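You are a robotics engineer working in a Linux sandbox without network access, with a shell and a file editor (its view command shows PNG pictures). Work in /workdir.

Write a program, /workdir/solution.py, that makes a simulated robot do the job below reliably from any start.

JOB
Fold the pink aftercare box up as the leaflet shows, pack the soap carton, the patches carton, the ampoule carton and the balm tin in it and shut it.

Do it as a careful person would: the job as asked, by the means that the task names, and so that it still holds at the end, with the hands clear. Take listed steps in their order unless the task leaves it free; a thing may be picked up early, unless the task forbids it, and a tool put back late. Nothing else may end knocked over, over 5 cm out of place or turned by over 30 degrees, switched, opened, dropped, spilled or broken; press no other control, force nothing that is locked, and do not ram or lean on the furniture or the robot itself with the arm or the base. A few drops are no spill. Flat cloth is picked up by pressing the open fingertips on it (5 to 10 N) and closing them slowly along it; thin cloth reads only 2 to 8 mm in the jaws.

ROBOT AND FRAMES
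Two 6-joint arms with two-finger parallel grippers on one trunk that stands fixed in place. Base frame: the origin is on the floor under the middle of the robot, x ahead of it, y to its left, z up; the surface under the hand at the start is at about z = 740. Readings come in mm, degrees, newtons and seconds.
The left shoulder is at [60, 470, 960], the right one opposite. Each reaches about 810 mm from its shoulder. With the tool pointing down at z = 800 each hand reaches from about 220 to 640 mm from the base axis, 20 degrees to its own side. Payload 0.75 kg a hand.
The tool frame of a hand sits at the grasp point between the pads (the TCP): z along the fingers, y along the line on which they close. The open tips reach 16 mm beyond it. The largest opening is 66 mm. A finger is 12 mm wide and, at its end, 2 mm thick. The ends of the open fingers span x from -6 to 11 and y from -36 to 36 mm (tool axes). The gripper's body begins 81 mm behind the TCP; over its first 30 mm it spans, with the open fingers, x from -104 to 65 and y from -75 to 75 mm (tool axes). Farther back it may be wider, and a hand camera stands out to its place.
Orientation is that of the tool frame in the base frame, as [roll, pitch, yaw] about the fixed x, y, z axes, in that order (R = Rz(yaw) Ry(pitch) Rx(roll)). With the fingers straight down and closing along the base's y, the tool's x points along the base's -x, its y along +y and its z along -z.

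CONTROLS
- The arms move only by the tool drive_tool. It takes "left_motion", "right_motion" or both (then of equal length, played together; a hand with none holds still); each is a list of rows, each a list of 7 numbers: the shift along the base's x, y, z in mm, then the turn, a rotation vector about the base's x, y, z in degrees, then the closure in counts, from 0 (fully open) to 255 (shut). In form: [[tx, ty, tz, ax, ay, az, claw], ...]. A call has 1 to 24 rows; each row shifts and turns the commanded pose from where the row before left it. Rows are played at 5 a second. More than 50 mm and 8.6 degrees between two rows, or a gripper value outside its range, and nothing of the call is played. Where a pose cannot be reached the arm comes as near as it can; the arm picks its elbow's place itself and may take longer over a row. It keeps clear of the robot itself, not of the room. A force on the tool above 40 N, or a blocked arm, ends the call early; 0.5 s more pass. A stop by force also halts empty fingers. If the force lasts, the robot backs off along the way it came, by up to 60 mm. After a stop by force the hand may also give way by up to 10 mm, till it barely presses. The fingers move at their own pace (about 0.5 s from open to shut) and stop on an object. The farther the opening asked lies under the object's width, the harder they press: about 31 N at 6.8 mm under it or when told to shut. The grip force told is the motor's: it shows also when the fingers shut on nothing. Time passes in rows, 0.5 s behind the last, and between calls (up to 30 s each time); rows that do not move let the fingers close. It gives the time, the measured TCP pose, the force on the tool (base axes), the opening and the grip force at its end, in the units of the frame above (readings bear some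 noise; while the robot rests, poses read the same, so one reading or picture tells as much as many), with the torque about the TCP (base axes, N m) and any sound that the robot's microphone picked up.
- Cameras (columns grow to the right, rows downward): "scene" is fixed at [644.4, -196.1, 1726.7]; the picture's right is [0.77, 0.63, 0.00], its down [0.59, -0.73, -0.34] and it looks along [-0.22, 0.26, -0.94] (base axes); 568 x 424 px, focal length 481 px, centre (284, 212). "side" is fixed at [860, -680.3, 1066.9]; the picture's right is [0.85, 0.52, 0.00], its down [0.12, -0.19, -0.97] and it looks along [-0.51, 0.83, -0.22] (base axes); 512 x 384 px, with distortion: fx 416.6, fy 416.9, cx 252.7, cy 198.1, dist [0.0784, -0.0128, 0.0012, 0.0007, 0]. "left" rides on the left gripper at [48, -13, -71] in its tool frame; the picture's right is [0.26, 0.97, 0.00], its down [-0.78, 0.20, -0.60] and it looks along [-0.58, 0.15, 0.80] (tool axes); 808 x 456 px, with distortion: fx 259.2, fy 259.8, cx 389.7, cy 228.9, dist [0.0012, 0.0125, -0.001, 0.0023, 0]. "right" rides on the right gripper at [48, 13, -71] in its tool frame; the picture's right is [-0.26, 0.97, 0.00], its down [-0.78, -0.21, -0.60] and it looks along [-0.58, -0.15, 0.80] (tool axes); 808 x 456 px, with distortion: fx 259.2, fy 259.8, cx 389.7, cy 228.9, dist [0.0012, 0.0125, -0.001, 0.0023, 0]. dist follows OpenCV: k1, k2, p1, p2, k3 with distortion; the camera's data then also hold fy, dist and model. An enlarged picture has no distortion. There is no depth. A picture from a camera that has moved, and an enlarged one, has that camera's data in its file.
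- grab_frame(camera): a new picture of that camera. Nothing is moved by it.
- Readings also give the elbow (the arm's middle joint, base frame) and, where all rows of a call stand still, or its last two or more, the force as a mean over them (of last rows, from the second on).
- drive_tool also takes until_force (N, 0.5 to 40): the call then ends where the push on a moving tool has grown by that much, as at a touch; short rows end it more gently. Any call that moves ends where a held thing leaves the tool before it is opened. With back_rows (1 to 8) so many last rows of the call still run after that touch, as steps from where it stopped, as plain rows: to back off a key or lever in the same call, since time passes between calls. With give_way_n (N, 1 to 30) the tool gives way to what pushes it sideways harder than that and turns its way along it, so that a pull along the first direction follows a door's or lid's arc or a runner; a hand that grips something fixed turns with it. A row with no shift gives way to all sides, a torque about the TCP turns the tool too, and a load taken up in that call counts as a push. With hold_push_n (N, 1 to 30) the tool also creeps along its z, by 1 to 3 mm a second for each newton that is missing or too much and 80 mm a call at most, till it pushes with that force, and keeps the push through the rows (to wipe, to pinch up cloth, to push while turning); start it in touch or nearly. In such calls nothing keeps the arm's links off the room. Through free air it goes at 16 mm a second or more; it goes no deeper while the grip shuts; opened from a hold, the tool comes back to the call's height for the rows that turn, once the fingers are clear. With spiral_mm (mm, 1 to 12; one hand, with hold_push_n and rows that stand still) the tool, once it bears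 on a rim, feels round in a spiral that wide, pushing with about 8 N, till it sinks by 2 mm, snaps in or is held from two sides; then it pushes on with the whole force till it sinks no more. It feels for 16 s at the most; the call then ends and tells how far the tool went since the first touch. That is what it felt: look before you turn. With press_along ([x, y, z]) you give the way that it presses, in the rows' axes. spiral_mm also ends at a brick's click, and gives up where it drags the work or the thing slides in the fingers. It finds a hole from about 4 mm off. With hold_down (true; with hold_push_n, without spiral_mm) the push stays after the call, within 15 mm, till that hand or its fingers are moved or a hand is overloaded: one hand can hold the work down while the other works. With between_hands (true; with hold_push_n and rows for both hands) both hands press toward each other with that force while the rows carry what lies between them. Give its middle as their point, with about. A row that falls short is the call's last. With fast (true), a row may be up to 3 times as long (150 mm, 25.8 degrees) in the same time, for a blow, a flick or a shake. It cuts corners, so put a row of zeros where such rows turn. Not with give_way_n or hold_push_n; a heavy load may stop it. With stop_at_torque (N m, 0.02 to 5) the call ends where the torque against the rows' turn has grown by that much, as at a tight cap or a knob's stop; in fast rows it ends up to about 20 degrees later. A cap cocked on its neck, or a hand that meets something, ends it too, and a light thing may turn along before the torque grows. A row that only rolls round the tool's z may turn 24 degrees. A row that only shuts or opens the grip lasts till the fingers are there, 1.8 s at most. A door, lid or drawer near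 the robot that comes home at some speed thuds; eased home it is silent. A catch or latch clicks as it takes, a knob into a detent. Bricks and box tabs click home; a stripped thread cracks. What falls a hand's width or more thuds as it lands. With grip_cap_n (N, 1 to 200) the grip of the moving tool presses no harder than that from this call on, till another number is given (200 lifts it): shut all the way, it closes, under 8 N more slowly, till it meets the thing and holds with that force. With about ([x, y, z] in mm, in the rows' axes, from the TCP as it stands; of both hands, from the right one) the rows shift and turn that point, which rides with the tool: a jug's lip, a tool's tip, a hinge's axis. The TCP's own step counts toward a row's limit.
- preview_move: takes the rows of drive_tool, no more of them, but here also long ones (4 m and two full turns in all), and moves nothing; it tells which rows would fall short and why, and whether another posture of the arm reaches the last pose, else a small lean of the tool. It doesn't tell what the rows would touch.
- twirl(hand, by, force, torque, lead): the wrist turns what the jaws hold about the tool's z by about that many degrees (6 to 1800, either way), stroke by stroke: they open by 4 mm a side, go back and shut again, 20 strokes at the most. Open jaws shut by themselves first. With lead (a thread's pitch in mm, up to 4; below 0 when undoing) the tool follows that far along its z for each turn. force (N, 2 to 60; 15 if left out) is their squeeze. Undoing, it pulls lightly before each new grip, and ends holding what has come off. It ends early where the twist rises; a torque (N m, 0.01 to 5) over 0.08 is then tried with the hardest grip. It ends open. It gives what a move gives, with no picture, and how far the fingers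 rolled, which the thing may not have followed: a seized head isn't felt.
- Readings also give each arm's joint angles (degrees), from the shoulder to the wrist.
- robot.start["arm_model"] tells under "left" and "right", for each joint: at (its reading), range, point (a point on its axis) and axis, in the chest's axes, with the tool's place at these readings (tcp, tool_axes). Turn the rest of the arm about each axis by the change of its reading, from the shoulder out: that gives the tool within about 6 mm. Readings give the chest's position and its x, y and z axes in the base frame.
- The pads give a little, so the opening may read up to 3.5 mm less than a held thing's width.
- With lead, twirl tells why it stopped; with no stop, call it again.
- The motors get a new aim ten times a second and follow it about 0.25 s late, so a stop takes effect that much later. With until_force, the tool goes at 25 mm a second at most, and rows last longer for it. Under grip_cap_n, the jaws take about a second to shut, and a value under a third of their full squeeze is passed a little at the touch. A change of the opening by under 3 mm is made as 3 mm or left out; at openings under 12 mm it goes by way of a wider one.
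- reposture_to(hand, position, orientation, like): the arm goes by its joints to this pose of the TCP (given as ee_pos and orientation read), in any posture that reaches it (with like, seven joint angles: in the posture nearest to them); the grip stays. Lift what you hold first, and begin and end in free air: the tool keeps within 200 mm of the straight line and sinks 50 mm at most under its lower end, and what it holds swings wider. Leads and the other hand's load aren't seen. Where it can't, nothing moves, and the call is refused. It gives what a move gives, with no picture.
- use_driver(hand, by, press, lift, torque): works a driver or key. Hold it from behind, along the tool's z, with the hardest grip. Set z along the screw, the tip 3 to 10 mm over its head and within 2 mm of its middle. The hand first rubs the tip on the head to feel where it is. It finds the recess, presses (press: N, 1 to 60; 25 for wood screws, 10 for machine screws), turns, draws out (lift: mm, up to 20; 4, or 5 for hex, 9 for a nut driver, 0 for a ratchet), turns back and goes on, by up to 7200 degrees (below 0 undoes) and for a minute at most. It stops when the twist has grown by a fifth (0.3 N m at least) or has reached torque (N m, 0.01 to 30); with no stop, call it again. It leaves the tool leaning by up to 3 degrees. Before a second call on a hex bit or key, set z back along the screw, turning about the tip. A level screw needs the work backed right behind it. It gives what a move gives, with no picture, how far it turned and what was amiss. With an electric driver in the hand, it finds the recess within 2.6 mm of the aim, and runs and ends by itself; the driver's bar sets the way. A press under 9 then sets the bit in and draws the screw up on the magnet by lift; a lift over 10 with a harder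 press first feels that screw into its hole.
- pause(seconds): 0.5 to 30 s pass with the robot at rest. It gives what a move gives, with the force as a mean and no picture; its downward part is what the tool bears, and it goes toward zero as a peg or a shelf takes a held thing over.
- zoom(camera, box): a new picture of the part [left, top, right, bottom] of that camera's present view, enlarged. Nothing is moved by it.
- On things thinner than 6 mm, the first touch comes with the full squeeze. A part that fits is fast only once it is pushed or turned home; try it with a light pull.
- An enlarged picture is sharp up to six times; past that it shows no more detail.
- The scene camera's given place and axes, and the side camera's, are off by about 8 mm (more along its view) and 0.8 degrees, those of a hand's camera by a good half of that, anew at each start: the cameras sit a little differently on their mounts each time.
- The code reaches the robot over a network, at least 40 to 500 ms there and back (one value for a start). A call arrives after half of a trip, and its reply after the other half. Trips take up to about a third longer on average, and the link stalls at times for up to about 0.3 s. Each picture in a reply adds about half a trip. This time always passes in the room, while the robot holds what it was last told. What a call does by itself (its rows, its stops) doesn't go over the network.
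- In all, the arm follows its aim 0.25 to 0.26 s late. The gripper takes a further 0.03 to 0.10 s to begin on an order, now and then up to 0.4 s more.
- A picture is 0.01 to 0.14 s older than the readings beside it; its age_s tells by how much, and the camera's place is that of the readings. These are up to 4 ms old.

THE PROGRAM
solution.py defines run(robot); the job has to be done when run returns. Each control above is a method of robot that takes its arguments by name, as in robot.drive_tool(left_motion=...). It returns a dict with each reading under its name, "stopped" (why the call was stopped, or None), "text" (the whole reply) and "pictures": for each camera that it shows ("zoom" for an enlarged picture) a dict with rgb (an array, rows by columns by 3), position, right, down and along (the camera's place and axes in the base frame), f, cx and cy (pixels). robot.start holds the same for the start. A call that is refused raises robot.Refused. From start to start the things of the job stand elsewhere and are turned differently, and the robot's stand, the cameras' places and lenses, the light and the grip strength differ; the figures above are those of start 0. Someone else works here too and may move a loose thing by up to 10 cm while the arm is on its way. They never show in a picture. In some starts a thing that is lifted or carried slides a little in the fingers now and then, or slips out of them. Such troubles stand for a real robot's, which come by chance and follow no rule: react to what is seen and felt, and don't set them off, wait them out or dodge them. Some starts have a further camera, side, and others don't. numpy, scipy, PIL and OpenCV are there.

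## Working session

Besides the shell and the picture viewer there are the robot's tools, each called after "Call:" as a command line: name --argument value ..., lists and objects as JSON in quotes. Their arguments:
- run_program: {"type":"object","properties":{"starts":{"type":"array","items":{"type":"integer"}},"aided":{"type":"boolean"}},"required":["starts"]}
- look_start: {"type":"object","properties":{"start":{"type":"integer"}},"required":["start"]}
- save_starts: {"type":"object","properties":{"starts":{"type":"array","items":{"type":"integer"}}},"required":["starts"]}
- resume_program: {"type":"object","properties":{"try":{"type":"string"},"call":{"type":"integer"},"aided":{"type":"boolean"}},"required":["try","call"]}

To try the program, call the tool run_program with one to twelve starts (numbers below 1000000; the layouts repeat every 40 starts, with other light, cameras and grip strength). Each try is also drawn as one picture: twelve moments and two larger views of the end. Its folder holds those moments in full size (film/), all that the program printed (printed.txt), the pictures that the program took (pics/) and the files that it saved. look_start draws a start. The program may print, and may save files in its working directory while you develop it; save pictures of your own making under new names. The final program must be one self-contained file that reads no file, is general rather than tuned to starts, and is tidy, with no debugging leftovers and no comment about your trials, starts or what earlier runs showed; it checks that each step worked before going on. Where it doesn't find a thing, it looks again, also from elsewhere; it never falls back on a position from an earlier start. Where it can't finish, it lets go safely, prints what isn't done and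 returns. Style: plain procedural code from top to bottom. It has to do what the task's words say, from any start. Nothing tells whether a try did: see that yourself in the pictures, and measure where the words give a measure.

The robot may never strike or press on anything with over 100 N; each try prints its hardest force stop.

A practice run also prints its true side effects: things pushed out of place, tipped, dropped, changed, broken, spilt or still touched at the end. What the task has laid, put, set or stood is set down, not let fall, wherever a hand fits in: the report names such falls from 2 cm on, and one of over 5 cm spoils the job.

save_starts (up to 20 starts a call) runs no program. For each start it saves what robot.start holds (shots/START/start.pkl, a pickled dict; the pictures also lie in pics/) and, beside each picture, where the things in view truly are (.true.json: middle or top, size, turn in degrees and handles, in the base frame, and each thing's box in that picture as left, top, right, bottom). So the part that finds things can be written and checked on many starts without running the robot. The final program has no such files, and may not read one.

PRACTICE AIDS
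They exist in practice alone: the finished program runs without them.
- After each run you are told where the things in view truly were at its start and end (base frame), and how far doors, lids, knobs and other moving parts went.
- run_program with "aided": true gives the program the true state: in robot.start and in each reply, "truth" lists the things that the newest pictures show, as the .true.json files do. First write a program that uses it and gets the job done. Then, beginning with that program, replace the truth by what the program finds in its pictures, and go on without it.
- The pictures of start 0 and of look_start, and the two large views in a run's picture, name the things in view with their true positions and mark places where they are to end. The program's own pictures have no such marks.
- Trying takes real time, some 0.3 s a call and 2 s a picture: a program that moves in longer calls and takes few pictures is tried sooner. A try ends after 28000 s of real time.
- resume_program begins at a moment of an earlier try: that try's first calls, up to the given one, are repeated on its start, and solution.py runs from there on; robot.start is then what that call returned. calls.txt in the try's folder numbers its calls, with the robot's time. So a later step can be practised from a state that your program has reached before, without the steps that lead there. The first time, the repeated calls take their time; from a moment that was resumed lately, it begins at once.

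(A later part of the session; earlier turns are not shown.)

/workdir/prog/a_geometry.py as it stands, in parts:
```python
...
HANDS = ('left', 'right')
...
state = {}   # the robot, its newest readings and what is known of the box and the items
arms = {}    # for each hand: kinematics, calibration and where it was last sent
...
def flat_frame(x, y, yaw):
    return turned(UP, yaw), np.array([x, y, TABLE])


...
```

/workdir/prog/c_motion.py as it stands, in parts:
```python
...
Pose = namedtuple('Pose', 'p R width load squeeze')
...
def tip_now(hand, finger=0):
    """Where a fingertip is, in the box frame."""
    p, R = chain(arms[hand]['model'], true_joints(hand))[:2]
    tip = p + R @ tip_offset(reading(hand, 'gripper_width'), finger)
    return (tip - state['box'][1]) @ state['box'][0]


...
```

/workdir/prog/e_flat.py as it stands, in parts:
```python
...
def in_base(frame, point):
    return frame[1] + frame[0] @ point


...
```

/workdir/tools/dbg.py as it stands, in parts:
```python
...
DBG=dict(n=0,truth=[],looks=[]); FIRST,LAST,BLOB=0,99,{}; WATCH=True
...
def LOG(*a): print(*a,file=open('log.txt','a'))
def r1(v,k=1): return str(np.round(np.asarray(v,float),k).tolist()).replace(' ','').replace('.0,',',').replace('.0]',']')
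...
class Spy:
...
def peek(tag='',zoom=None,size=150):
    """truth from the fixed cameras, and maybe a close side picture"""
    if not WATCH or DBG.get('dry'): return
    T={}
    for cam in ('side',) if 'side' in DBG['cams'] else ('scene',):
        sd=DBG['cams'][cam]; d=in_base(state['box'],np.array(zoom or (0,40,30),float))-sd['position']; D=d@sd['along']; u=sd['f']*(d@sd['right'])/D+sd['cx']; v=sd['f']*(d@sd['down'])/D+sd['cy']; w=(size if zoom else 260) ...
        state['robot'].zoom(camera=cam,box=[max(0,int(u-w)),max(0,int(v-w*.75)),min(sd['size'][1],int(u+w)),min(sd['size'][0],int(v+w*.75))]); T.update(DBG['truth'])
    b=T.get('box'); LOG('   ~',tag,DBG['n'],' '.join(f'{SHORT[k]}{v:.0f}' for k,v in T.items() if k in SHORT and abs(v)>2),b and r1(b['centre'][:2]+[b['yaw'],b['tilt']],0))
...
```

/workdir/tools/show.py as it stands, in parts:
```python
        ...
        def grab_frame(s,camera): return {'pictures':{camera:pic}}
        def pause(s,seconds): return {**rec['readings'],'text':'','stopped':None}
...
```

```bash
cd /workdir && cat prog/a_geometry.py prog/d_looking.py prog/z_run.py
```

```text
"""Folds the pink mailer box, packs the four items into it and shuts it.

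Lengths are in mm, forces in N, and angles in degrees unless they are joint angles (radians).
The box frame has its origin under the middle of the box's floor, x to the right, y toward the
lid and z up. The hand cameras are fitted to a model of the hinged card; that gives the box frame
as the looking arm sees it, and the angle of every crease.
"""
import re
from collections import namedtuple
from contextlib import suppress
from functools import partial
from itertools import islice, product

import cv2
import numpy as np
from scipy.ndimage import map_coordinates
from scipy.spatial.transform import Rotation

HANDS = ('left', 'right')
TABLE = 740.0
UP = np.array([0.0, 0.0, 1.0])

state = {}   # the robot, its newest readings and what is known of the box and the items
arms = {}    # for each hand: kinematics, calibration and where it was last sent


class Trouble(Exception):
    """A step did not work out."""


class Slip(Trouble):
    """A held item has slipped out of the fingers."""


# ---------------------------------------------------------------- geometry

def unit(v):
    v = np.asarray(v, float)
    return v / np.linalg.norm(v)


def sind(a):
    return np.sin(np.radians(a))


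def cosd(a):
    return np.cos(np.radians(a))


def rotation(vector):
    """The matrix of a rotation vector (radians)."""
    angle = np.sqrt(vector @ vector)
    if angle < 1e-12:
        return np.eye(3)
    x, y, z = vector / angle
    K = np.array([[0, -z, y], [z, 0, -x], [-y, x, 0]])
    return np.eye(3) + np.sin(angle) * K + (1 - np.cos(angle)) * K @ K


def rotation_vector(R):
    return Rotation.from_matrix(R).as_rotvec()


def turned(axis, degrees):
    return rotation(np.radians(degrees) * np.asarray(axis, float))


def orthonormal(columns):
    U, _, Vt = np.linalg.svd(np.array(columns, float).T)
    return U @ Vt


def tool_axes(z, x):
    """The tool's orientation with its fingers along z and its x axis as near to x as can be."""
    z = unit(z)
    x = unit(np.asarray(x, float) - z * np.dot(x, z))
    return np.array([x, np.cross(z, x), z]).T


def lean(toward_x, toward_y):
    """The direction of fingers that point down, and by these angles toward x and y."""
    return unit([np.tan(np.radians(toward_x)), np.tan(np.radians(toward_y)), -1])


def flat_frame(x, y, yaw):
    return turned(UP, yaw), np.array([x, y, TABLE])


def yaw_of(R):
    return np.degrees(np.arctan2(R[1, 0], R[0, 0]))


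# ---------------------------------------------------------------- arm kinematics

JOINTS = [0, 1, 3, 4, 5, 6]   # the readings hold one more joint, which never moves


def arm_model(start, hand):
    model = start['arm_model'][hand]
    chest = np.array([0, 0, 960.0])
    return dict(at=np.radians(model['at'])[JOINTS], range=np.radians(model['range'])[JOINTS],
                point=np.array(model['point'])[JOINTS] + chest,
                axis=np.array([unit(model['axis'][j]) for j in JOINTS]),
                tcp=np.array(model['tcp']) + chest, R=orthonormal(model['tool_axes']))


def chain(model, q):
    """The tool's place and orientation, the Jacobian and a point on each joint's axis."""
    R, t = np.eye(3), np.zeros(3)
    axes, points = np.empty((6, 3)), np.empty((6, 3))
    for j, (axis, point) in enumerate(zip(model['axis'], model['point'])):
        axes[j], points[j] = R @ axis, R @ point + t
        turn = rotation(axis * (q[j] - model['at'][j]))
        t = t + R @ (point - turn @ point)
        R = R @ turn
    p = R @ model['tcp'] + t
    return p, R @ model['R'], np.vstack([np.cross(axes, p - points).T, axes.T]), points


def solve_joints(model, p, R, q):
    """The joint angles near q that give this pose, and by how much they miss it."""
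    q = np.array(q, float)
    weight = np.array([1, 1, 1, 200, 200, 200.0])
    for _ in range(60):
        p_now, R_now, J, _ = chain(model, q)
        error = np.r_[p - p_now, rotation_vector(R @ R_now.T)] * weight
        if np.abs(error).max() < 0.01:
            break
        J = J * weight[:, None]
        step = np.linalg.solve(J.T @ J + 4 * np.eye(6), J.T @ error)
        q = np.clip(q + step * min(1, 0.4 / np.abs(step).max()), *model['range'].T)
    return q, np.linalg.norm(error)


def gravity_torque(model, q):
    """What the arm's own weight puts on each joint, in N m."""
    p, R, J, at = chain(model, q)
    masses = [(0.8, (at[1] + at[2]) / 2, 2), (0.45, (at[2] + at[3]) / 2, 3),
              (0.45, 0.7 * at[4] + 0.3 * at[3], 4), (0.15, at[5], 5),
              (0.75, p - 115 * R[:, 2] - 10 * R[:, 0], 6)]
    torque = np.zeros(6)
    for mass, centre, n in masses:
        arm = centre - at[:n]
        torque[:n] += 9.81e-3 * mass * (J[4, :n] * arm[:, 0] - J[3, :n] * arm[:, 1])
    return torque


# ---------------------------------------------------------------- the card

CARD = 2.5


def both_halves(half):
    return half + [(-x, y) for x, y in half[::-1]]


def mirrored(outline):
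    return [(-x, y) for x, y in outline[::-1]]


def ear_outline(sx, sy):
    points = [(88.9, 63.3), (134.2, 63.3), (134.2, 102.5), (124.3, 122.1), (88.9, 122.1)]
    return [(sx * x, sy * y) for x, y in points][::sx * sy]


SIDE = [(86.5, -63.3), (136.2, -63.3), (136.2, 63.3), (86.5, 63.3)]
WING = [(82.2, 124.3), (90, 126), (98.7, 131.8), (107, 141), (116.3, 155.6), (123.8, 171.1),
        (123.8, 217.2), (82.2, 234.2)]

# name: (parent, a point on the crease, the direction away from the crease, outline when flat)
PANELS = {
    'floor': (None, None, None, both_halves([(86.5, -66.5), (86.5, 66.5)])),
    'left side': ('floor', (-86.5, 0), (-1, 0), mirrored(SIDE)),
    'right side': ('floor', (86.5, 0), (1, 0), SIDE),
    'left front ear': ('left side', (0, -63.3), (0, -1), ear_outline(-1, -1)),
    'right front ear': ('right side', (0, -63.3), (0, -1), ear_outline(1, -1)),
    'left back ear': ('left side', (0, 63.3), (0, 1), ear_outline(-1, 1)),
    'right back ear': ('right side', (0, 63.3), (0, 1), ear_outline(1, 1)),
    'front wall': ('floor', (0, -66.5), (0, -1), both_halves([(87.3, -117.7), (87.3, -66.5)])),
    'wall top': ('front wall', (0, -117.7), (0, -1), both_halves([(83, -124.5), (83, -117.7)])),
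    'inner wall': ('wall top', (0, -124.5), (0, -1), both_halves(
        [(29.5, -173), (32.3, -176), (62.3, -176), (65, -173), (80, -173), (83, -124.5)])),
    'back wall': ('floor', (0, 66.5), (0, 1), both_halves([(85.8, 66.5), (85.8, 117.5)])),
    'lid': ('back wall', (0, 117.5), (0, 1), both_halves([(82.2, 117.5), (82.2, 240.7)])),
    'left wing': ('lid', (-82.2, 0), (-1, 0), mirrored(WING)),
    'right wing': ('lid', (82.2, 0), (1, 0), WING),
    'flap': ('lid', (0, 240.7), (0, 1), both_halves([(76.3, 240.7), (64.7, 283.7)])),
}
NAMES = list(PANELS)
CREASE_AXIS = {name: np.cross([*panel[2], 0], UP) for name, panel in PANELS.items() if panel[0]}


def ancestry(name):
    return [name] + ancestry(PANELS[name][0]) if name else []


# MOVES_WITH[i, j]: panel i moves when crease j is folded
MOVES_WITH = np.array([[other in ancestry(name) for other in NAMES] for name in NAMES])


def panel_frames(angles):
    """For each panel, the rotation and shift that take its flat points into the box frame."""
    R, t = np.empty((len(NAMES), 3, 3)), np.empty((len(NAMES), 3))
    R[0], t[0] = np.eye(3), UP * CARD / 2
    for i, name in enumerate(NAMES[1:], 1):
        parent, point = NAMES.index(PANELS[name][0]), np.array([*PANELS[name][1], 0])
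        fold = turned(CREASE_AXIS[name], angles[name])
        R[i], t[i] = R[parent] @ fold, t[parent] + R[parent] @ (point - fold @ point)
    return R, t


def blank_map():
    """A map of the flat blank at 4 pixels a mm that holds each panel's number, else -1."""
    numbers = np.full((2000, 1200), -1, np.int16)
    for i, panel in enumerate(PANELS.values()):
        corners = np.round((np.array(panel[3]) + (150, 200)) * 4).astype(np.int32)
        cv2.fillPoly(numbers, [corners], i)
    return numbers


BLANK_MAP = blank_map()


def panel_at(xy):
    column = np.clip((xy[..., 0] + 150) * 4 + 0.5, 0, 1199).astype(int)
    row = np.clip((xy[..., 1] + 200) * 4 + 0.5, 0, 1999).astype(int)
    return BLANK_MAP[row, column]


def outline_samples():
    """Points along all outlines: their panel, flat place, outward normal, and whether it is a cut."""
    panel, place, normal = [], [], []
    for i, (_, _, _, outline) in enumerate(PANELS.values()):
        for a, b in zip(np.array(outline, float), np.roll(outline, -1, axis=0)):
            length = np.linalg.norm(b - a)
            if length < 7.5:
                continue
            along = (b - a) / length
            for s in np.linspace(2.5, length - 2.5, int(length / 4) + 1):
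                panel.append(i)
                place.append([*(a + s * along), 0])
                normal.append([along[1], -along[0], 0])
    place, normal = np.array(place), np.array(normal)
    return np.array(panel), place, normal, panel_at(place + normal) < 0


def face_samples():
    """Points all over the faces: their panel and flat place."""
    place = np.array([(x, y, 0) for x in np.arange(-132, 133, 12.0) for y in np.arange(-170, 283, 12.0)])
    panel = panel_at(place)
    return panel[panel >= 0], place[panel >= 0]


EDGE_PANEL, EDGE_PLACE, EDGE_NORMAL, EDGE_CUT = outline_samples()
FACE_PANEL, FACE_PLACE = face_samples()


def placed(frames, panel, points):
    return np.einsum('nij,nj->ni', frames[0][panel], points) + frames[1][panel]


def first_hit(frames, eye, rays, panels=range(len(NAMES))):
    """The number of the panel that each ray from the eye meets first, else -1."""
    hit, depth = np.full(len(rays), -1), np.full(len(rays), np.inf)
    for i in panels:
        origin, way = (eye - frames[1][i]) @ frames[0][i], rays @ frames[0][i]
        s = (np.sign(origin[2]) * CARD / 2 - origin[2]) / (way[:, 2] + 1e-9)
        nearer = (s > 0) & (s < depth) & (panel_at(origin[:2] + s[:, None] * way[:, :2]) == i)
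        hit[nearer], depth[nearer] = i, s[nearer]
    return hit



# ---------------------------------------------------------------- looking with the hands

# The finger on the tool's +y side, with y counted from half the opening: three straight stretches
# of its outline as the hand's camera sees it (both ends, and the way out), and its bulk.
FINGER_OUTLINE = [((9.2, 2.5, 14), (13.2, 11.1, -6), (1, 0.3, 0.3)),
                  ((6.9, -0.5, 16), (1.1, -0.5, 16), (0, -1, 0.3)),
                  ((-1.9, -0.2, 13), (-16.7, 3.8, -29), (-0.5, -1, 0))]
FINGER_BULK = np.array([(8.8, -0.5, 16), (-0.8, -0.5, 16), (8.8, 1.6, 16), (18, 22, -30), (-17, 4, -30),
                        (-23, 5.5, -47), (-23, 26, -47), (24, 26, -47)])


def hand_view(hand):
    """A new picture from this hand's camera, with the fingers and what they hold taken out of it."""
    picture = state['robot'].grab_frame(camera=hand)['pictures'][hand]
    p, R = chain(arms[hand]['model'], true_joints(hand))[:2]
    R_mount, t_mount = arms[hand]['mount']
    view = make_view(picture, R @ R_mount, p + R @ t_mount)
    half = reading(hand, 'gripper_width') / 2
    bulks = [(FINGER_BULK + (0, half, 0)) * (1, finger, 1) for finger in (1, -1)]
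    if arms[hand]['holds']:
        bulks.append(np.array([TIP + (x, y, z) for x in (-40, 40) for y in (-half - 3, half + 3) for z in (-15, 10)]))
    mask = np.zeros(view['open'].shape, np.uint8)
    for points in bulks:
        pixels = to_pixels(view, (points - t_mount) @ R_mount)[0]
        cv2.fillConvexPoly(mask, cv2.convexHull(np.round(pixels).astype(np.int32)), 1)
    hide(view, mask)
    view['clear'] = 1.0 - cv2.dilate(mask, np.ones((5, 5), np.uint8))
    return view


def fit_mount(hand):
    """Finds how the camera sits on the hand from the outline of the open fingers. Returns whether they showed well."""
    wait(0.5)
    view = hand_view(hand)
    points, along, outward = [], [], []
    for finger in (1, -1):
        for a, b, out in FINGER_OUTLINE:
            line = (np.linspace(a, b, 11) + (0, OPEN / 2, 0)) * (1, finger, 1)
            points += list(line)
            along += [unit(line[1] - line[0])] * len(line)
            outward += [np.multiply(out, (1, finger, 1))] * len(line)
    points, along, outward = np.array(points), np.array(along), np.array(outward)
    R0, t0 = arms[hand]['mount']
    normals = edge_normals(view, (points - t0) @ R0, along @ R0, outward @ R0)[2]
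    shifts = np.mgrid[-16:17:2, -16:17:2, -16:17:2].reshape(3, -1).T
    pixels = to_pixels(view, (points - t0 - shifts[:, None]) @ R0)[0]
    light = np.log(view['light'] + 20)
    contrast = np.clip(sample(light, pixels + 4 * normals) - sample(light, pixels - 4 * normals), -1, 0.8)
    change = np.r_[shifts[contrast.sum(1).argmax()], np.zeros(3)]
    stiffness = 1 / np.array([5, 5, 5, 0.3, 0.3, 0.3]) ** 2
    for reach in (7, 4, 3, 3):
        R, t = rotation(np.radians(change[3:])) @ R0, t0 + change[:3]
        pixels, _, normals = edge_normals(view, (points - t) @ R, along @ R, outward @ R)
        offset, rise = find_steps(-view['light'], np.ones_like(light), pixels, normals, reach)
        gradient = normal_gradient(view, (points - t) @ R, normals) @ R.T
        J = -np.c_[gradient, np.radians(np.cross(points - t, gradient))]
        step, _, miss = robust_step(J, offset, 1.0 * (rise > 25), reach, stiffness, change)
        change += step
    if np.mean((rise > 25) & (np.abs(miss) < 1)) < 0.8:
        return False
    arms[hand]['mount'] = rotation(np.radians(change[3:])) @ R0, t0 + change[:3]
    return True


def facing_pose(hand, target, distance, forward, sideways, roll):
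    """The pose whose camera has this point in the clear, at that distance.

    The fingers lean away from the shoulder and to the left by these angles, and are rolled about their line.
    """
    outward = unit((target - SHOULDER[hand]) * (1, 1, 0))
    z = np.array([outward, np.cross(UP, outward), UP]).T @ lean(forward, sideways)
    R = tool_axes(z, turned(UP, roll) @ -outward)
    eye = target - distance * R @ unit((-0.28, 0, 1))
    return Pose(eye - R @ (48, 0, -71), R, OPEN, np.zeros(6), 0)


def box_is_held():
    return reading('right', 'grip_force') > 4 and reading('right', 'gripper_width') > 4 and not arms['right']['holds']


def weigh_in(hand, fit, still):
    """Refines the estimate by one sighting of the box, which must lie flat on the table.

    still says that the box has not been touched since the last look. Returns whether the sighting made sense.
    """
    R, t = fit['box']
    if not still:
        forget(PLACE, (30, 30, 15))
    box = state['box'] if still else flat_frame(t[0], t[1], yaw_of(R))
    p, _, J, _ = chain(arms[hand]['model'], true_joints(hand))
    H = np.zeros((6, 27))
    H[:, OFFSETS[hand]] = H[:, NUDGES[hand]] = np.vstack([np.radians(J[:3] + np.cross(J[3:].T, t - p).T), J[3:]])
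    H[[0, 1, 5], PLACE] = -np.eye(3)
    miss = np.r_[t - box[1], np.degrees(rotation_vector(R @ box[0].T))]
    axes = np.kron(np.eye(2), R)
    # a box that is held by its front wall may rock by some degrees about that wall's ridge
    rocking = box_is_held() * axes @ (0, 2.9, 3.3, 3, 0, 0)
    noise = 0.25 * axes @ fit['covariance'] @ axes.T + np.outer(rocking, rocking) + np.diag([0.1] * 3 + [0.005] * 3)
    trust = np.linalg.inv(H @ state['covariance'] @ H.T + noise)
    if miss @ trust @ miss > 60:
        return still and weigh_in(hand, fit, False)
    gain = state['covariance'] @ H.T @ trust
    state['estimate'][PLACE] = *box[1][:2], yaw_of(box[0])
    state['estimate'] -= gain @ miss
    state['covariance'] -= gain @ H @ state['covariance']
    state['box'] = flat_frame(*state['estimate'][PLACE])
    return True


def creases_for(name, angle, share=0.1):
    """The creases' angles when a panel has been folded till it stays at this angle.

    The inner wall hangs on two creases, which share the angle. A side that is folded far bends its ears back.
    """
    if name == 'inner wall':
        return {'wall top': share * angle, name: (1 - share) * angle}
    if name.endswith('side'):
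        return {name: angle} | {name.replace('side', f'{end} ear'): min(0, 1.3 * (77 - angle)) for end in ('front', 'back')}
    return {name: angle}


def fold_of(name):
    return state['angles'][name] + state['angles']['wall top'] * (name == 'inner wall')


def around(name, span):
    """Guesses at how far a panel is folded, this much to either side of what was last known."""
    angle = fold_of(name)
    return [creases_for(name, guess, share) for guess in np.arange(max(min(0, angle), angle - span), angle + span + 1, 10)
            for share in ((0.1, 0.8) if name == 'inner wall' else (1,))]


def see_box(view, guesses, shift, turn, sway):
    """Searches the view for the box, and fits it from each guess at its doubtful creases."""
    angles = state['angles']
    doubtful = [name for name in angles if any(name in guess for guess in guesses)]
    box = search_box(view, state['box'], angles, shift, turn, doubtful) if shift else state['box']
    spreads = {name: 2.0 if abs(angles[name]) > 3 else 0.7 for name in angles} | dict.fromkeys(doubtful, 6.0)
    fits = [fit_box(view, box, angles | guess, spreads, sway) for guess in [{}, *guesses]]
    return max(fits, key=lambda fit: fit['score'])


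def look(hand, guesses=(), still=False):
    """Finds the box and the doubtful creases with this hand's camera. Returns whether it did."""
    state['guesses'] = guesses or state['guesses']
    wait(0.5)
    view = hand_view(hand)
    sway = (5.0, 3.0) if box_is_held() else (3.0, 1.0) if state['calibrated'] else (12.0, 4.0)
    fits = []
    for shift, turn, enough in ((12, 5, 0.88), (0, 0, 0.7), (125, 45, 0.7)):
        fits.append(see_box(view, guesses, shift, turn, sway))
        for fit in sorted(fits, key=lambda fit: -fit['score']):
            if fit['found'] >= 30 and fit['share'] > enough and fit['sure'] < 5 and weigh_in(hand, fit, still):
                state['angles'] = fit['angles']
                return True
    return False


# distance, forward lean, sideways lean and roll for looks from afar
FAR_VIEWS = {'left': [(340, 0, 0, -20), (260, 0, 30, -70), (340, 20, -30, -70), (280, 0, 15, 20), (300, 20, -30, -35)],
             'right': [(260, 20, 0, 35), (340, 35, 30, 35), (300, 30, -15, 0), (260, 35, 15, -20)]}


def far_views(hand):
    """Takes the hand to each of its views from afar that it can reach."""
    for view in FAR_VIEWS[hand]:
        target = state['box'][1] + state['box'][0] @ ((0, 30, 0) if hand == 'left' else (20, -20, 0))
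        target = facing_pose(hand, target + 70 * UP * (state['angles']['back wall'] > 15), *view)
        if within_reach(hand, target):
            travel(hand, target)
            yield


def find_box(hand, guesses=()):
    """Looks for the box from afar, from one place after another."""
    rise(hand, 150)
    if not any(look(hand, guesses) for _ in far_views(hand)):
        raise Trouble('the box is not to be seen')


def box_shift(frame):
    """How far the box lies from this frame, in mm; a degree of turn counts as 2 mm."""
    return max(np.linalg.norm(state['box'][1] - frame[1]), 2 * abs(yaw_of(frame[0].T @ state['box'][0])))


def approach(hand, hover, guesses=(), still=False):
    """Takes the hand to hover(), a pose over the box, and looks, till the box lies where it was thought."""
    for _ in range(4):
        before = state['box']
        travel(hand, hover())
        if not look(hand, guesses, still):
            break
        if box_shift(before) < 20:
            return
    raise Trouble('the box is not to be seen from near')


def calibrate():
    """Finds the blank, how each camera sits on its hand, and the offsets of the joints."""
    state.update(box=flat_frame(340, 125, -45), calibrated=False)
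    for hand in HANDS:
        if not any(fit_mount(hand) for _ in far_views(hand)):
            raise Trouble(f'the {hand} camera does not make out its fingers')
        seen = 0
        for _ in far_views(hand):
            seen += look(hand, still=seen > 0 or hand == 'right')
        park(hand)
        if seen < 2:
            raise Trouble(f'the {hand} camera does not find the blank')
        # the first joint's offset stays open: it shows only in how well the two hands agree
        forget(slice(OFFSETS[hand].start + 1, OFFSETS[hand].stop), np.zeros(5))
    for hand in HANDS:
        forget(OFFSETS[hand], np.zeros(6))
    state['calibrated'] = True


# ---------------------------------------------------------------- the job

TRIES = 6
STEPS = [('find the blank', calibrate),
         ('fold the left side up', fold_left_side),
         ('fold the right side up', fold_right_side),
         ('fold the front ears in', fold_front_ears),
         ('crease the inner wall', crease_front),
         ('roll the front wall in', fold_front),
         ('fold the back ears in', fold_back_ears),
         ('crease the wings', fold_wings),
         ('crease the flap', fold_flap),
         ('fold the back wall up', raise_back),
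         ('find the items', find_items),
         *[(f'pack the {name}', partial(pack, name)) for name in ITEMS],
         ('shut the lid', shut_lid)]


def ease_off():
    """Takes the load off both hands, and puts a held item back where it was taken."""
    go(40, **{hand: [arms[hand]['aim']] * 3 for hand in HANDS})
    name = arms['right']['holds']
    if name:
        rise('right', 90)
        travel('right', grip_pose(name, state['items'][name], 80))
        set_down(state['items'][name])


def withdraw(hand):
    here = arms[hand]['aim']
    here = here._replace(width=min(OPEN, here.width + 20))
    if here.p[2] < TABLE + 200:
        go(40, **{hand: [here] * 5 + [here._replace(p=here.p - 55 * here.R[:, 2])]})
    rise(hand, 150)
    park(hand)


def let_go():
    """Takes the hands clear of the box, the upper one first."""
    hands = sorted(HANDS, key=lambda hand: -reading(hand, 'ee_pos')[2])
    for move in (ease_off, partial(withdraw, hands[0]), partial(withdraw, hands[1])):
        for hand in HANDS:
            take_stock(hand)
        with suppress(Trouble, state['robot'].Refused):
            move()


def attempt(name, step):
    """Does one step; after trouble it lets go, finds the box anew and tries again."""
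    for tries in range(TRIES):
        try:
            if tries and state['calibrated']:
                park('right')
                find_box('left', state['guesses'])
                park('left')
            step()
            return True
        except (Trouble, state['robot'].Refused) as trouble:
            print(f'Could not {name}: {trouble}')
            let_go()
    return False


def run(robot):
    start_up(robot)
    for number, (name, step) in enumerate(STEPS):
        if not attempt(name, step):
            print('Not done:', '; '.join(name for name, _ in STEPS[number:]))
            return
```

```bash
cd /workdir && ls runs/100_start131 runs/101_start131 && cat runs/100_start131/printed.txt; cat prog/g_back.py; sed -n '800,900p' runs/100_start131/calls.txt | cut -c1-260
```

```text
runs/100_start131:
calls.txt
film
film.png
pics
printed.txt
solution.py

runs/101_start131:
calls.txt
film
film.png
log.txt
looks.pkl
pics
printed.txt
solution.py
st_0.pkl
st_1.pkl
trace.txt
Could not shut the lid: the box is not to be seen from near
Could not shut the lid: the box is not to be seen from near
Could not shut the lid: the box is not to be seen from near
Could not shut the lid: the box is not to be seen from near
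Could not shut the lid: the lid does not stay shut
Could not shut the lid: the lid does not stay shut
Not done: shut the lid


# ---------------------------------------------------------------- the back wall and the lid

BACK_PLACE = (361, 96, -18)   # where the box lies while its back is folded


def carry(x, y, yaw, down=2):
    """Slides the held box to this place, and holds it down there with that force."""
    go(30, right=wall_pose(HOLD, 2, squeeze=SHUT))
    state['box'] = flat_frame(x, y, yaw)
    go(40, right=[wall_pose(HOLD, 2, squeeze=SHUT), wall_pose(HOLD, down, squeeze=SHUT)])


def let_front_go():
    go(30, right=wall_pose(HOLD, 2, squeeze=SHUT))
    go(60, right=[wall_pose(HOLD, width=30)] * 4 + [wall_pose(85, width=30)])
    resync('right')


def shift_box(x, y, yaw, leeway):
    """Moves the box, once its front wall stands, unless it lies about here already."""
    if box_shift(flat_frame(x, y, yaw)) > leeway:
        park('left')
        hold_front()
        carry(x, y, yaw)
        let_front_go()
        park('right')


def fold_back_ears():
    park('left')
    hold_front()
    carry(*BACK_PLACE, 14)
    fold_ear('left back ear')
    fold_ear('right back ear')
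    park('left')
    let_front_go()
    park('right')


def fold_wings():
    for name, inset in (('right wing', 7), ('left wing', 16)):
        fold_flat(name, 90, lambda: shift_box(*BACK_PLACE, 18), inset)


def fold_flap():
    """The flap is creased only part of the way: its spring against the front wall keeps the lid shut."""
    fold_flat('flap', 52, lambda: shift_box(*BACK_PLACE, 28))


def lid_point(wall, total, r, out=0):
    """The point r along the lid and that far off its middle plane, on the outside."""
    return np.array([0, 66.5, 1.2]) + 51 * slope(wall) + r * slope(total) + out * slope(total - 90)


def lid_angles():
    return state['angles']['back wall'], state['angles']['back wall'] + state['angles']['lid']


# how the lid may stand: on its way up, sprung open again, or shut
SHUT_LID = {'back wall': 88, 'lid': 94, 'flap': 85}
LID_STAGES = [{'back wall': wall, 'lid': lid} for wall, lid in (
    (0, 0), (12, 0), (24, 0), (36, 0), (48, 0), (10, 30), (10, 45), (20, 15), (35, 20), (50, 15), (50, 30), (38, 38))] + [
    {'back wall': 51, 'lid': 50, 'flap': flap} for flap in (30, 45, 60, 80)] + [SHUT_LID]


def look_at_lid(still=False):
    approach('left', lambda: pose((-40, 110, 250), lean(15, -5), (-1, 0, 0), OPEN), LID_STAGES + around('flap', 10), still)


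def lift_lid():
    """The left hand lifts the lid by its flap and keeps it taut, so that the crease under the back wall breaks."""
    def at(angles, width, out=0, pull=0, squeeze=0):
        wall, total = angles
        way = total - 0.16 * wall + state['angles']['flap']
        tip = lid_point(wall, total, 123.2) + (24 + out) * slope(way)
        return pose(tip, -slope(way - 0.12 * wall), (-1, 0, 0), width, push=pull * slope(total), squeeze=squeeze)

    start, bent = lid_angles(), max(0, state['angles']['lid'])
    top, rest = (60, 72 + bent / 3), (29, 35 + bent / 2)
    travel('left', at(start, 30, 70))
    go(60, left=at(start, 30))
    go(30, cap=15, left=[at(start, 3, squeeze=SHUT)] * 2)
    go(60, left=[at(angles, 3, pull=min(7, 3 + bent / 6), squeeze=SHUT) for angles in np.linspace(start, top, 8)])
    wait(5)
    go(60, left=[at(angles, 3, squeeze=SHUT) for angles in np.linspace(top, rest, 4)])
    go(60, left=[at(rest, 30)] * 4 + [at(rest, 30, 60)])
    resync('left')
    state['angles'].update({'back wall': 26.0, 'lid': 2 + bent / 2})


def push_lid_up():
    """The shut fingers of the left hand get under the lid, and push it up till the back wall stands."""
    wall, start = lid_angles()

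    def at(total, push=0, off=(0, 0, 0)):
        tilt = np.clip(113 - total, 22, 48)
        out = 1.2 + max(0, 38 * np.tan(np.radians(108 - tilt - total))) * (total < 100)
        across = slope(-tilt)
        tip = lid_point(np.interp(total, (start, 104), (wall, 88)), total, 85, out)
        tip += 5 * across * np.sign(across @ slope(total - 90))
        return pose(tip + off, lean(0, -tilt), (0, -1, 0), push=push * slope(total + 90))

    behind = 45 * slope(max(start, 35) - 15) + (0, 15, 0)
    rise('left', 220)
    travel('left', at(start, off=behind + 110 * UP))
    go(left=[at(start, off=behind - 5 * UP), at(start, off=8 * slope(start - 90))])
    go(50, left=[at(total, 1.5) for total in np.linspace(start, 104, 8)])
    wait(2)
    go(60, left=[at(total) for total in (90, 75, 60, 50)] + [at(50, off=(0, 55, 20)), at(50, off=(0, 55, 120))])
    resync('left')
    state['angles'].update({'back wall': 48.0, 'lid': 4.0})


def raise_back():
    """Folds the back wall up, which springs back half way, and slides the box to where it is packed."""
    shift_box(*BACK_PLACE, 20)
    park('left')
    pin('right', (0, 8), lean(0, 30), (-1, 0, 0))
    for tries in range(6):
        look_at_lid()
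        wall = lid_angles()[0]
        if wall > 38 - tries:
            park('left')
            unpin('right')
            return shift_box(*PACKING_PLACE, 10)
        if wall < 17:
            lift_lid()
        else:
            push_lid_up()
    raise Trouble('the back wall does not come up')
800 1705.7 s pause
801 1705.8 s grab_frame
802 1707.8 s drive_tool
803 1709.6 s drive_tool
804 1713.3 s drive_tool
805 1714.4 s drive_tool
806 1716.7 s drive_tool
807 1717.6 s drive_tool
808 1720.7 s drive_tool
809 1724.2 s drive_tool
810 1726.9 s drive_tool
811 1728.1 s pause
812 1728.2 s grab_frame
813 1731.6 s drive_tool
814 1733.9 s drive_tool
815 1735.0 s pause
816 1735.2 s grab_frame
817 1738.5 s drive_tool
818 1743.2 s drive_tool
819 1744.7 s drive_tool
820 1745.9 s drive_tool
821 1748.4 s drive_tool
822 1753.3 s drive_tool
823 1755.6 s drive_tool
824 1759.3 s pause
825 1761.3 s drive_tool
826 1764.1 s drive_tool
827 1765.3 s pause
828 1765.4 s grab_frame
829 1770.5 s drive_tool
830 1771.7 s drive_tool
831 1772.8 s drive_tool
832 1773.9 s drive_tool
833 1775.3 s drive_tool
834 1776.8 s drive_tool
835 1778.1 s drive_tool
836 1779.4 s drive_tool
837 1780.9 s drive_tool
838 1782.2 s drive_tool
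839 1783.4 s drive_tool
840 1784.7 s drive_tool
841 1786.6 s drive_tool
842 1788.1 s drive_tool
843 1789.3 s drive_tool
844 1790.6 s drive_tool
845 1792.1 s drive_tool
846 1793.4 s drive_tool
847 1794.8 s drive_tool
848 1796.0 s drive_tool
849 1797.9 s drive_tool
850 1799.5 s drive_tool
851 1800.8 s drive_tool
852 1802.0 s drive_tool
853 1803.3 s drive_tool
854 1804.8 s drive_tool
855 1806.1 s drive_tool
856 1808.4 s drive_tool
857 1813.0 s pause
858 1815.3 s drive_tool
859 1817.0 s drive_tool
860 1820.6 s drive_tool
861 1823.1 s drive_tool
862 1824.2 s pause
863 1824.4 s grab_frame
864 1827.5 s drive_tool
865 1830.1 s drive_tool
866 1831.2 s drive_tool
867 1832.3 s drive_tool
868 1835.2 s drive_tool
869 1836.3 s pause
870 1836.5 s grab_frame
871 1841.7 s drive_tool
872 1842.9 s pause
873 1843.0 s grab_frame
874 1847.9 s drive_tool
875 1849.1 s pause
876 1849.3 s grab_frame
877 1855.6 s drive_tool
878 1857.0 s drive_tool
879 1858.1 s drive_tool
880 1859.2 s drive_tool
881 1862.8 s drive_tool
882 1864.0 s pause
883 1864.2 s grab_frame
884 1865.7 s drive_tool
885 1867.5 s drive_tool
886 1871.2 s drive_tool
887 1872.3 s drive_tool
888 1874.4 s drive_tool
889 1875.3 s drive_tool
890 1878.4 s drive_tool
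891 1881.9 s drive_tool
892 1884.7 s drive_tool
893 1885.8 s pause
894 1886.0 s grab_frame
895 1889.1 s drive_tool
896 1891.4 s drive_tool
897 1892.6 s pause
898 1892.7 s grab_frame
899 1896.1 s drive_tool
900 1901.0 s drive_tool
```

```bash
cd /workdir && cat tools/tuck.py; cat tools/build.py; ls exp | tail -30; python tools/tuck.py 099 2>&1 | head -80
```

```text
import sys,glob,re,numpy as np
for d in sorted(glob.glob('/workdir/runs/'+sys.argv[1]+'*')):
    tr={int(l.split()[0]):l for l in open(d+'/trace.txt')}; L=open(d+'/log.txt').readlines()
    def rear(n):
        m=re.search(r' l \[(.*?)\] off \[(.*?)\].*? w ([\d.]+)',tr[n]); return f"{float(m[1].split(',')[1])+float(m[3])/2*.669:.0f}({float(m[2].split(',')[1]):.0f})" if m else ''
    for i,l in enumerate(L):
        m=re.match(r' look (\d+) swing_lid_over r',l)
        if not m or 'FAILED' in l: continue
        n=int(m[1]); a=eval(re.search(r'(\[\S*\]) err',l)[1]); e=re.search(r'err (\[\S*\])',l)
        if not e: continue
        t0=np.array(a)-eval(e[1]); t1=None
        for k in L[i+1:]:
            e=re.search(r'(\[\S*\]) err (\[\S*\])',k)
            if e: t1=np.array(eval(e[1]))-eval(e[2]); break
        ya=np.radians(t0[2]); slide=(t1-t0)[:2]@(-np.sin(ya),np.cos(ya))
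        ns=[]; k=n+1
        while k in tr and re.search('tuck_flap|bear_down',tr[k]): ns.append(k); k+=1
        offs=[re.search(r' r \[.*?\] off \[(.*?)\]',tr[k]) for k in ns]
        print(d[-3:],'rear',rear(n-1),*[rear(k) for k in ns if ' l [' in tr[k]][:4],f'slide {slide:.0f}',*re.findall(r'(?:bw|lid|fl)=\S+',l),'| r y',*[f"{float(o[1].split(',')[1]):.0f}" for o in offs if o][:12],'z',*[f"{float(o[1].split(',')[2]):.0f}" for o in offs if o][3:12],'FAIL' if 'PRINT' in L[i+2] else '')
# usage: build.py [final] [last=N] [from=runs/X/st_K.pkl] [nowatch] [extra.py ...] -> solution.py
import sys,glob,zlib,base64,pickle
src=''.join(open(f).read() for f in sorted(glob.glob('/workdir/prog/[a-z]_*.py'))); A=sys.argv[1:]
if 'final' not in A:
    src+='\n'+open('/workdir/tools/dbg.py').read()
    for a in A:
        if a.startswith('last='): src+='LAST=%s\n'%a[5:]
        elif a=='nowatch': src+='WATCH=False\n'
        elif a.startswith('from='): b=open(a[5:],'rb').read(); s=pickle.loads(b); src+='BLOB[%r]=%r\n'%(tuple(s[5]['left_ee_pos']+s[5]['right_ee_pos']),base64.b64encode(zlib.compress(b))); print(a,'resume at call',s[1])
        else: src+=open(a).read()
open('/workdir/solution.py','w').write(src)
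exec(compile(src,'solution.py','exec'),{})
c0.py
c1.py
cal.py
caldata.pkl
catch.py
e1.py
e2.py
e3.py
e4.py
e5.py
e6.py
front.py
itemdata.py
j_shut_A.txt
peekroll.py
peekshut.py
push_lid_old.txt
shut131.py
two.py
wingshove.py
115 rear 71(3) 65(-1) 64(-2) 63(-2) 63(-3) slide -7 bw=92(90) lid=57(58) fl=51(52) | r y -1 -2 -0 0 3 3 1 2 2 -1 -1 z 0 2 3 1 1 1 -1 -1 
116 rear 72(4) 62(-2) 62(-3) 60(-5) 59(-5) slide -11 bw=91(90) lid=57(57) fl=51(51) | r y -2 -3 -0 2 5 1 2 3 3 2 -2 -2 z 1 6 -2 2 3 3 2 -2 -2 
118 rear 73(4) 63(-2) 63(-2) 62(-3) 60(-5) slide -10 bw=91(90) lid=57(57) fl=48(49) | r y 1 -1 2 3 4 5 3 4 4 3 1 1 z 0 -0 4 2 0 1 1 -1 -1 
119 rear 73(5) 63(-2) 63(-2) 62(-3) 60(-5) slide -9 bw=91(90) lid=58(57) fl=52(52) | r y 0 -1 1 1 3 3 2 2 3 2 -1 -1 z 3 6 -0 2 2 2 2 -1 -1 
120 rear 71(2) 64(-1) 63(-2) 63(-2) 64(-2) slide -4 bw=90(90) lid=58(56) fl=52(53) | r y 1 0 1 1 0 2 -1 3 3 3 2 2 z -1 -1 6 -6 3 0 1 -1 -1 
122 rear 71(3) 63(0) 63(-1) 62(-1) 62(-1) slide -6 bw=90(90) lid=61(59) fl=55(54) | r y -1 1 1 1 2 -1 1 1 1 -1 -1 z -1 5 -3 3 0 0 -1 -1 
123 rear 73(4) 63(0) 64(-0) 62(-2) 61(-2) slide -8 bw=93(90) lid=54(56) fl=53(52) | r y 1 -1 2 2 2 5 3 3 4 4 1 1 z -1 -6 5 1 1 2 2 -2 -2 
124 rear 72(3) 63(-2) 62(-2) 63(-2) 61(-4) slide -8 bw=92(90) lid=56(57) fl=48(48) | r y 0 -1 1 2 2 2 2 -0 1 3 -1 -1 z 0 1 4 3 -2 1 1 -1 -1 
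125 rear 71(3) 65(-0) 64(-1) 65(-1) 64(-1) slide -4 bw=92(90) lid=59(60) fl=49(50) | r y -2 -1 -0 2 3 1 1 2 -1 -1 -1 z 0 5 0 1 1 0 -0 -0 
126 rear 72(3) 65(-1) 64(-1) 66(-1) 64(-1) slide -7 bw=91(90) lid=59(60) fl=53(54) | r y 0 -0 -0 2 3 2 2 3 4 2 2 z -2 4 2 -2 -0 0 -2 -2 
128 rear 73(4) 65(-1) 64(-2) 64(-2) 63(-3) slide -7 bw=92(90) lid=56(57) fl=46(48) | r y -0 -1 0 2 6 4 4 4 4 1 1 z -2 1 1 2 2 2 -1 -1 
129 rear 71(2) 64(-1) 64(-2) 63(-2) 62(-4) slide -6 bw=92(90) lid=57(58) fl=53(53) | r y -3 -2 -1 -1 1 1 1 2 1 -2 -2 z -2 1 3 2 2 2 -2 -2 
```

```bash
cd /workdir && cat tools/dbg.py && cat tools/pics.py && ls runs/100_start131/pics | wc -l && nproc
```

```text
# ---- dev harness
import pickle,sys,base64,zlib
DBG=dict(n=0,truth=[],looks=[]); FIRST,LAST,BLOB=0,99,{}; WATCH=True
SHORT={n:''.join(w[0] for w in n.split()) for n in NAMES[1:]}; SHORT.update(lid='lid',flap='fl')
def LOG(*a): print(*a,file=open('log.txt','a'))
def r1(v,k=1): return str(np.round(np.asarray(v,float),k).tolist()).replace(' ','').replace('.0,',',').replace('.0]',']')
def truth_of(T):
    out={}
    for t in T or []:
        n=t['name'].replace('pink aftercare box ','').replace('lid wing','wing').replace('lid flap','flap')
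        if 'now' in t and n in SHORT: out[n]=t['now']
        elif t['name']=='pink aftercare box': out['box']=t
        elif t['name'].endswith(('carton','tin','board')): out[t['name'].split()[0]]=t
    return out
class Spy:
    def __init__(s,r): s.r=r; s.start=r.start; s.Refused=r.Refused
    def __getattr__(s,k):
        def f(**kw):
            DBG['n']+=1
            try: z=getattr(s.r,k)(**kw)
            except s.Refused as e: LOG('  REFUSED',DBG['n'],str(e)[:150]); raise
            if z.get('pictures'):
                DBG['truth']=truth_of(z.get('truth')); DBG['pic']=DBG['n']
                if 'heard' in z.get('text',''): LOG('  HEARD in picture',DBG['n'])
            else:
                o=[l[:130] for l in z.get('text','').split('\n') if l and not l.startswith(('clock','left_','right_','chest','truth','left joints','right joints')) and 'left the tool' not in l]
                o=[l for l in o if not l.startswith('stops so far')]
                if o: LOG('  TEXT',DBG['n'],o[:2])
                if 'box' in state and 'aim' in arms.get('right',{}):
                    state['readings']=z; f=sys._getframe(1)
                    while f.f_code.co_name in('go','play','wait','set_command','resync','go'): f=f.f_back
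                    hs=[h for h in HANDS if h+'_motion' in kw] or HANDS
                    _print(DBG['n'],f.f_code.co_name,'STOP'*bool(z['stopped']),*[f"{h[0]} {r1(tip_now(h))} off {r1((chain(arms[h]['model'],true_joints(h))[0]-arms[h]['aim'].p)@state['box'][0])} F {r1(reading(h,'wrist_force')@state['box'][0],0)} w {reading(h,'gripper_width')}/{arms[h]['aim'].width:.0f} g {reading(h,'grip_force')}" for h in hs],file=open('trace.txt','a'))
            return z
        return f
def peek(tag='',zoom=None,size=150):
    """truth from the fixed cameras, and maybe a close side picture"""
    if not WATCH or DBG.get('dry'): return
    T={}
    for cam in ('side',) if 'side' in DBG['cams'] else ('scene',):
        sd=DBG['cams'][cam]; d=in_base(state['box'],np.array(zoom or (0,40,30),float))-sd['position']; D=d@sd['along']; u=sd['f']*(d@sd['right'])/D+sd['cx']; v=sd['f']*(d@sd['down'])/D+sd['cy']; w=(size if zoom else 260)*sd['f']/D
        state['robot'].zoom(camera=cam,box=[max(0,int(u-w)),max(0,int(v-w*.75)),min(sd['size'][1],int(u+w)),min(sd['size'][0],int(v+w*.75))]); T.update(DBG['truth'])
    b=T.get('box'); LOG('   ~',tag,DBG['n'],' '.join(f'{SHORT[k]}{v:.0f}' for k,v in T.items() if k in SHORT and abs(v)>2),b and r1(b['centre'][:2]+[b['yaw'],b['tilt']],0))
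_see_box,_look,_hand_view=see_box,look,hand_view
def see_box(view,doubt,*a):
    fit=DBG['fit']=_see_box(view,doubt,*a); DBG['searches']+=1; return fit
_weigh_in=weigh_in
def weigh_in(hand,fit,still):
    r=_weigh_in(hand,fit,still)
    if r: DBG['fit']=fit
    return r
def look(hand,doubt=(),still=False):
    rec=dict(hand=hand,doubt=doubt,box=state['box'],angles=dict(state['angles']),estimate=state['estimate'].copy(),mount=arms[hand]['mount'],model=arms[hand]['model'],calibrated=state['calibrated'],covariance=state['covariance'].copy(),still=still)
    DBG['searches']=0; ok=_look(hand,doubt,still); fit=DBG['fit']; T=DBG['truth']; b=T.get('box')
    rec.update(n=DBG['pic'],truth=T,ok=ok,readings={k:v for k,v in state['readings'].items() if k.startswith(hand)}); DBG['looks'].append(rec); pickle.dump(DBG['looks'],open('looks.pkl','wb'))
    f=sys._getframe(1)
    while f.f_code.co_name in('approach','<genexpr>','<lambda>','wrapped','look_at_panel','look_at_front','look_at_lid'): f=f.f_back
    A=fit['angles']; show=[k for k in A if any(k in g for g in doubt) or abs(A[k]-T.get(k,A[k]))>5]
    if rec['calibrated'] or not ok: LOG(' look',DBG['pic'],f.f_code.co_name,hand[0],'' if ok else 'FAILED',['','','direct','wide'][DBG['searches']],f"{fit['found']}/{fit['share']:.2f}/{fit['sure']:.1f}",r1([*state['box'][1][:2],yaw_of(state['box'][0])],0),
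        'err',b and r1([*(state['box'][1][:2]-b['centre'][:2]),yaw_of(state['box'][0])-b['yaw']],0),'nudge',r1(abs(state['estimate'][NUDGES[hand]]).max()),' '.join(f"{SHORT[k]}={A[k]:.0f}({T.get(k,np.nan):.0f})" for k in show))
    return ok
def logged(name,after=None):
    g=globals()[name]
    def wrapped(*a,**k):
        r=g(*a,**k); LOG('  ',name,DBG['n'],*[r1(x) if isinstance(x,float) else x for x in a if isinstance(x,(str,int,float))],'->',r1(r) if isinstance(r,float) else r if isinstance(r,(bool,int)) else '',after(*a) if after else ''); return r
    globals()[name]=wrapped
_fit_item,_look_for=fit_item,look_for; DBG['items']=[]
def fit_item(view,name,near,span):
    r=_fit_item(view,name,near,span)
    if span>6: DBG['ifit']=r
    return r
def look_for(name,near,span,*o):
    before=dict(state['items']); ok=_look_for(name,near,span,*o); p,m,most,col=DBG['ifit']; T=DBG['truth']; t=T.get(name.split()[0]); f=sys._getframe(1)
    while f.f_code.co_name in('still_there','<genexpr>','wrapped'): f=f.f_back
    DBG['items'].append(dict(tag=f.f_code.co_name+' '+name,name=name,near=near,span=span,items=before,n=DBG['pic'],truth=T,box=state['box'],angles=dict(state['angles']),estimate=state['estimate'].copy(),mount=arms['right']['mount'],model=arms['right']['model'],readings={k:x for k,x in state['readings'].items() if k.startswith('right')})); pickle.dump(DBG['items'],open('items.pkl','wb'))
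    LOG(' item',DBG['pic'],f.f_code.co_name,name[:4],'' if ok is not None else 'FAILED',f'{m:.0f}/{most:.0f}/{col:.0f}','in box',r1((p[:3]-UP*ITEMS[name].size[2]/2-state['box'][1])@state['box'][0],0),'err',t and r1([*(p[:3]-t['centre']),(p[5]-t['yaw']+90)%180-90 if name!=TIN else 0],0),t and t['tilt'] or '')
    return ok
for n_ in ('pick_up','shove','rake','move_aside','swing_lid_over','tuck_flap','shut_on_edge','catch_edge','bend_panel','slide_blank','roll_front','press_tabs_home','lift_lid','push_lid_up','land_on_ridge'): logged(n_)
_wait=wait
def wait(s):
    for part in [s] if s<10 else [s/4]*4:
        _wait(part)
        if s>=2: peek(sys._getframe(1).f_code.co_name)
_print=print
def print(*a,**k):
    if 'file' in k: return _print(*a,**k)
    LOG('PRINT',DBG['n'],*a); _print(*a)
def mark(k):
    pickle.dump((k,DBG['n'],DBG['cams'],{a:b for a,b in state.items() if a not in('robot','readings')},{h:{a:(tuple(b) if a=='aim' else b) for a,b in arms[h].items()} for h in HANDS},{a:b for a,b in state['readings'].items() if a!='pictures'}),open(f'st_{k}.pkl','wb'))
def run(robot):
    robot=Spy(robot); first=FIRST
    if BLOB:
        first,DBG['n'],DBG['cams'],s,a,r=pickle.loads(zlib.decompress(base64.b64decode(BLOB[min(BLOB,key=lambda k:np.abs(np.array(k)-np.r_[robot.start['left_ee_pos'],robot.start['right_ee_pos']]).sum())]))); state.update({'guesses':(),**s},robot=robot,readings=r); arms.update(a)
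        for h in HANDS: arms[h]['aim']=Pose(*arms[h]['aim']); arms[h].setdefault('last',(*arms[h]['sent'],0)); arms[h]['adrift']=True
    else:
        DBG['cams']={c:{**{k:v for k,v in p.items() if k!='rgb'},'size':p['rgb'].shape} for c,p in robot.start['pictures'].items()}; start_up(robot)
    for k,(name,step) in list(enumerate(STEPS))[first:LAST+1]:
        LOG('STEP',k,name,'call',DBG['n'],'t',round(state['readings']['clock'])); mark(k)
        if not attempt(name,step): LOG('GAVE UP'); return
        if k==0: LOG('  offsets',r1(state['estimate'][:12]))
    LOG('END call',DBG['n'],'t',round(state['readings']['clock'])); mark(k+1); peek('end')
# pics.py run n1 n2 ... : sheet of the pictures taken at these (program) call numbers -> /tmp/a.png
import sys; A=sys.argv[1:]; sys.argv=sys.argv[:1]
exec(open('/workdir/tools/show.py').read())
ims=[]
for a in A:
    if '_' in a: d='/workdir/runs/'+a; continue
    im=cv2.imread(picfile(d,int(a)))[:,:,::-1].copy(); im=cv2.resize(im,(520,int(520*im.shape[0]/im.shape[1]))); cv2.putText(im,a,(5,20),0,.7,(255,0,0),2); ims.append(im)
util.sheet(ims,'/tmp/a.png',2 if len(ims)<5 else 3,1.0)
370
2
```

```bash
cd /workdir && cat > exp/stuck131.py <<'EOF'

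def run(robot):
    robot=Spy(robot)
    first,_,DBG['cams'],s,a,r=pickle.loads(zlib.decompress(base64.b64decode(list(BLOB.values())[0]))); state.update(s,robot=robot); arms.update(a)
    for h in HANDS: arms[h]['aim']=Pose(*arms[h]['aim'])
    state['box']=flat_frame(349,59,-42); state['clicks']=2
    state['readings']=robot.pause(seconds=0.5)
    peek('stuck',(0,-30,60),110)
    LOG(DBG['truth'])
    for h in HANDS: LOG(h,'tips',r1(tip_now(h,-1)),r1(tip_now(h,1)))
    for c in ('right','left'): robot.grab_frame(camera=c)
    for cam in DBG['cams']:
        if cam in HANDS: continue
        sd=DBG['cams'][cam]; d=in_base(state['box'],np.array((0,-30,50),float))-sd['position']; D=d@sd['along']; u=sd['f']*(d@sd['right'])/D+sd['cx']; v=sd['f']*(d@sd['down'])/D+sd['cy']; w=130*sd['f']/D
        robot.zoom(camera=cam,box=[int(u-w),int(v-w*.75),int(u+w),int(v+w*.75)])
    LOG(DBG['truth'])
EOF
python tools/build.py from=runs/101_start131/st_1.pkl exp/stuck131.py
```

```text
from=runs/101_start131/st_1.pkl resume at call 39
```

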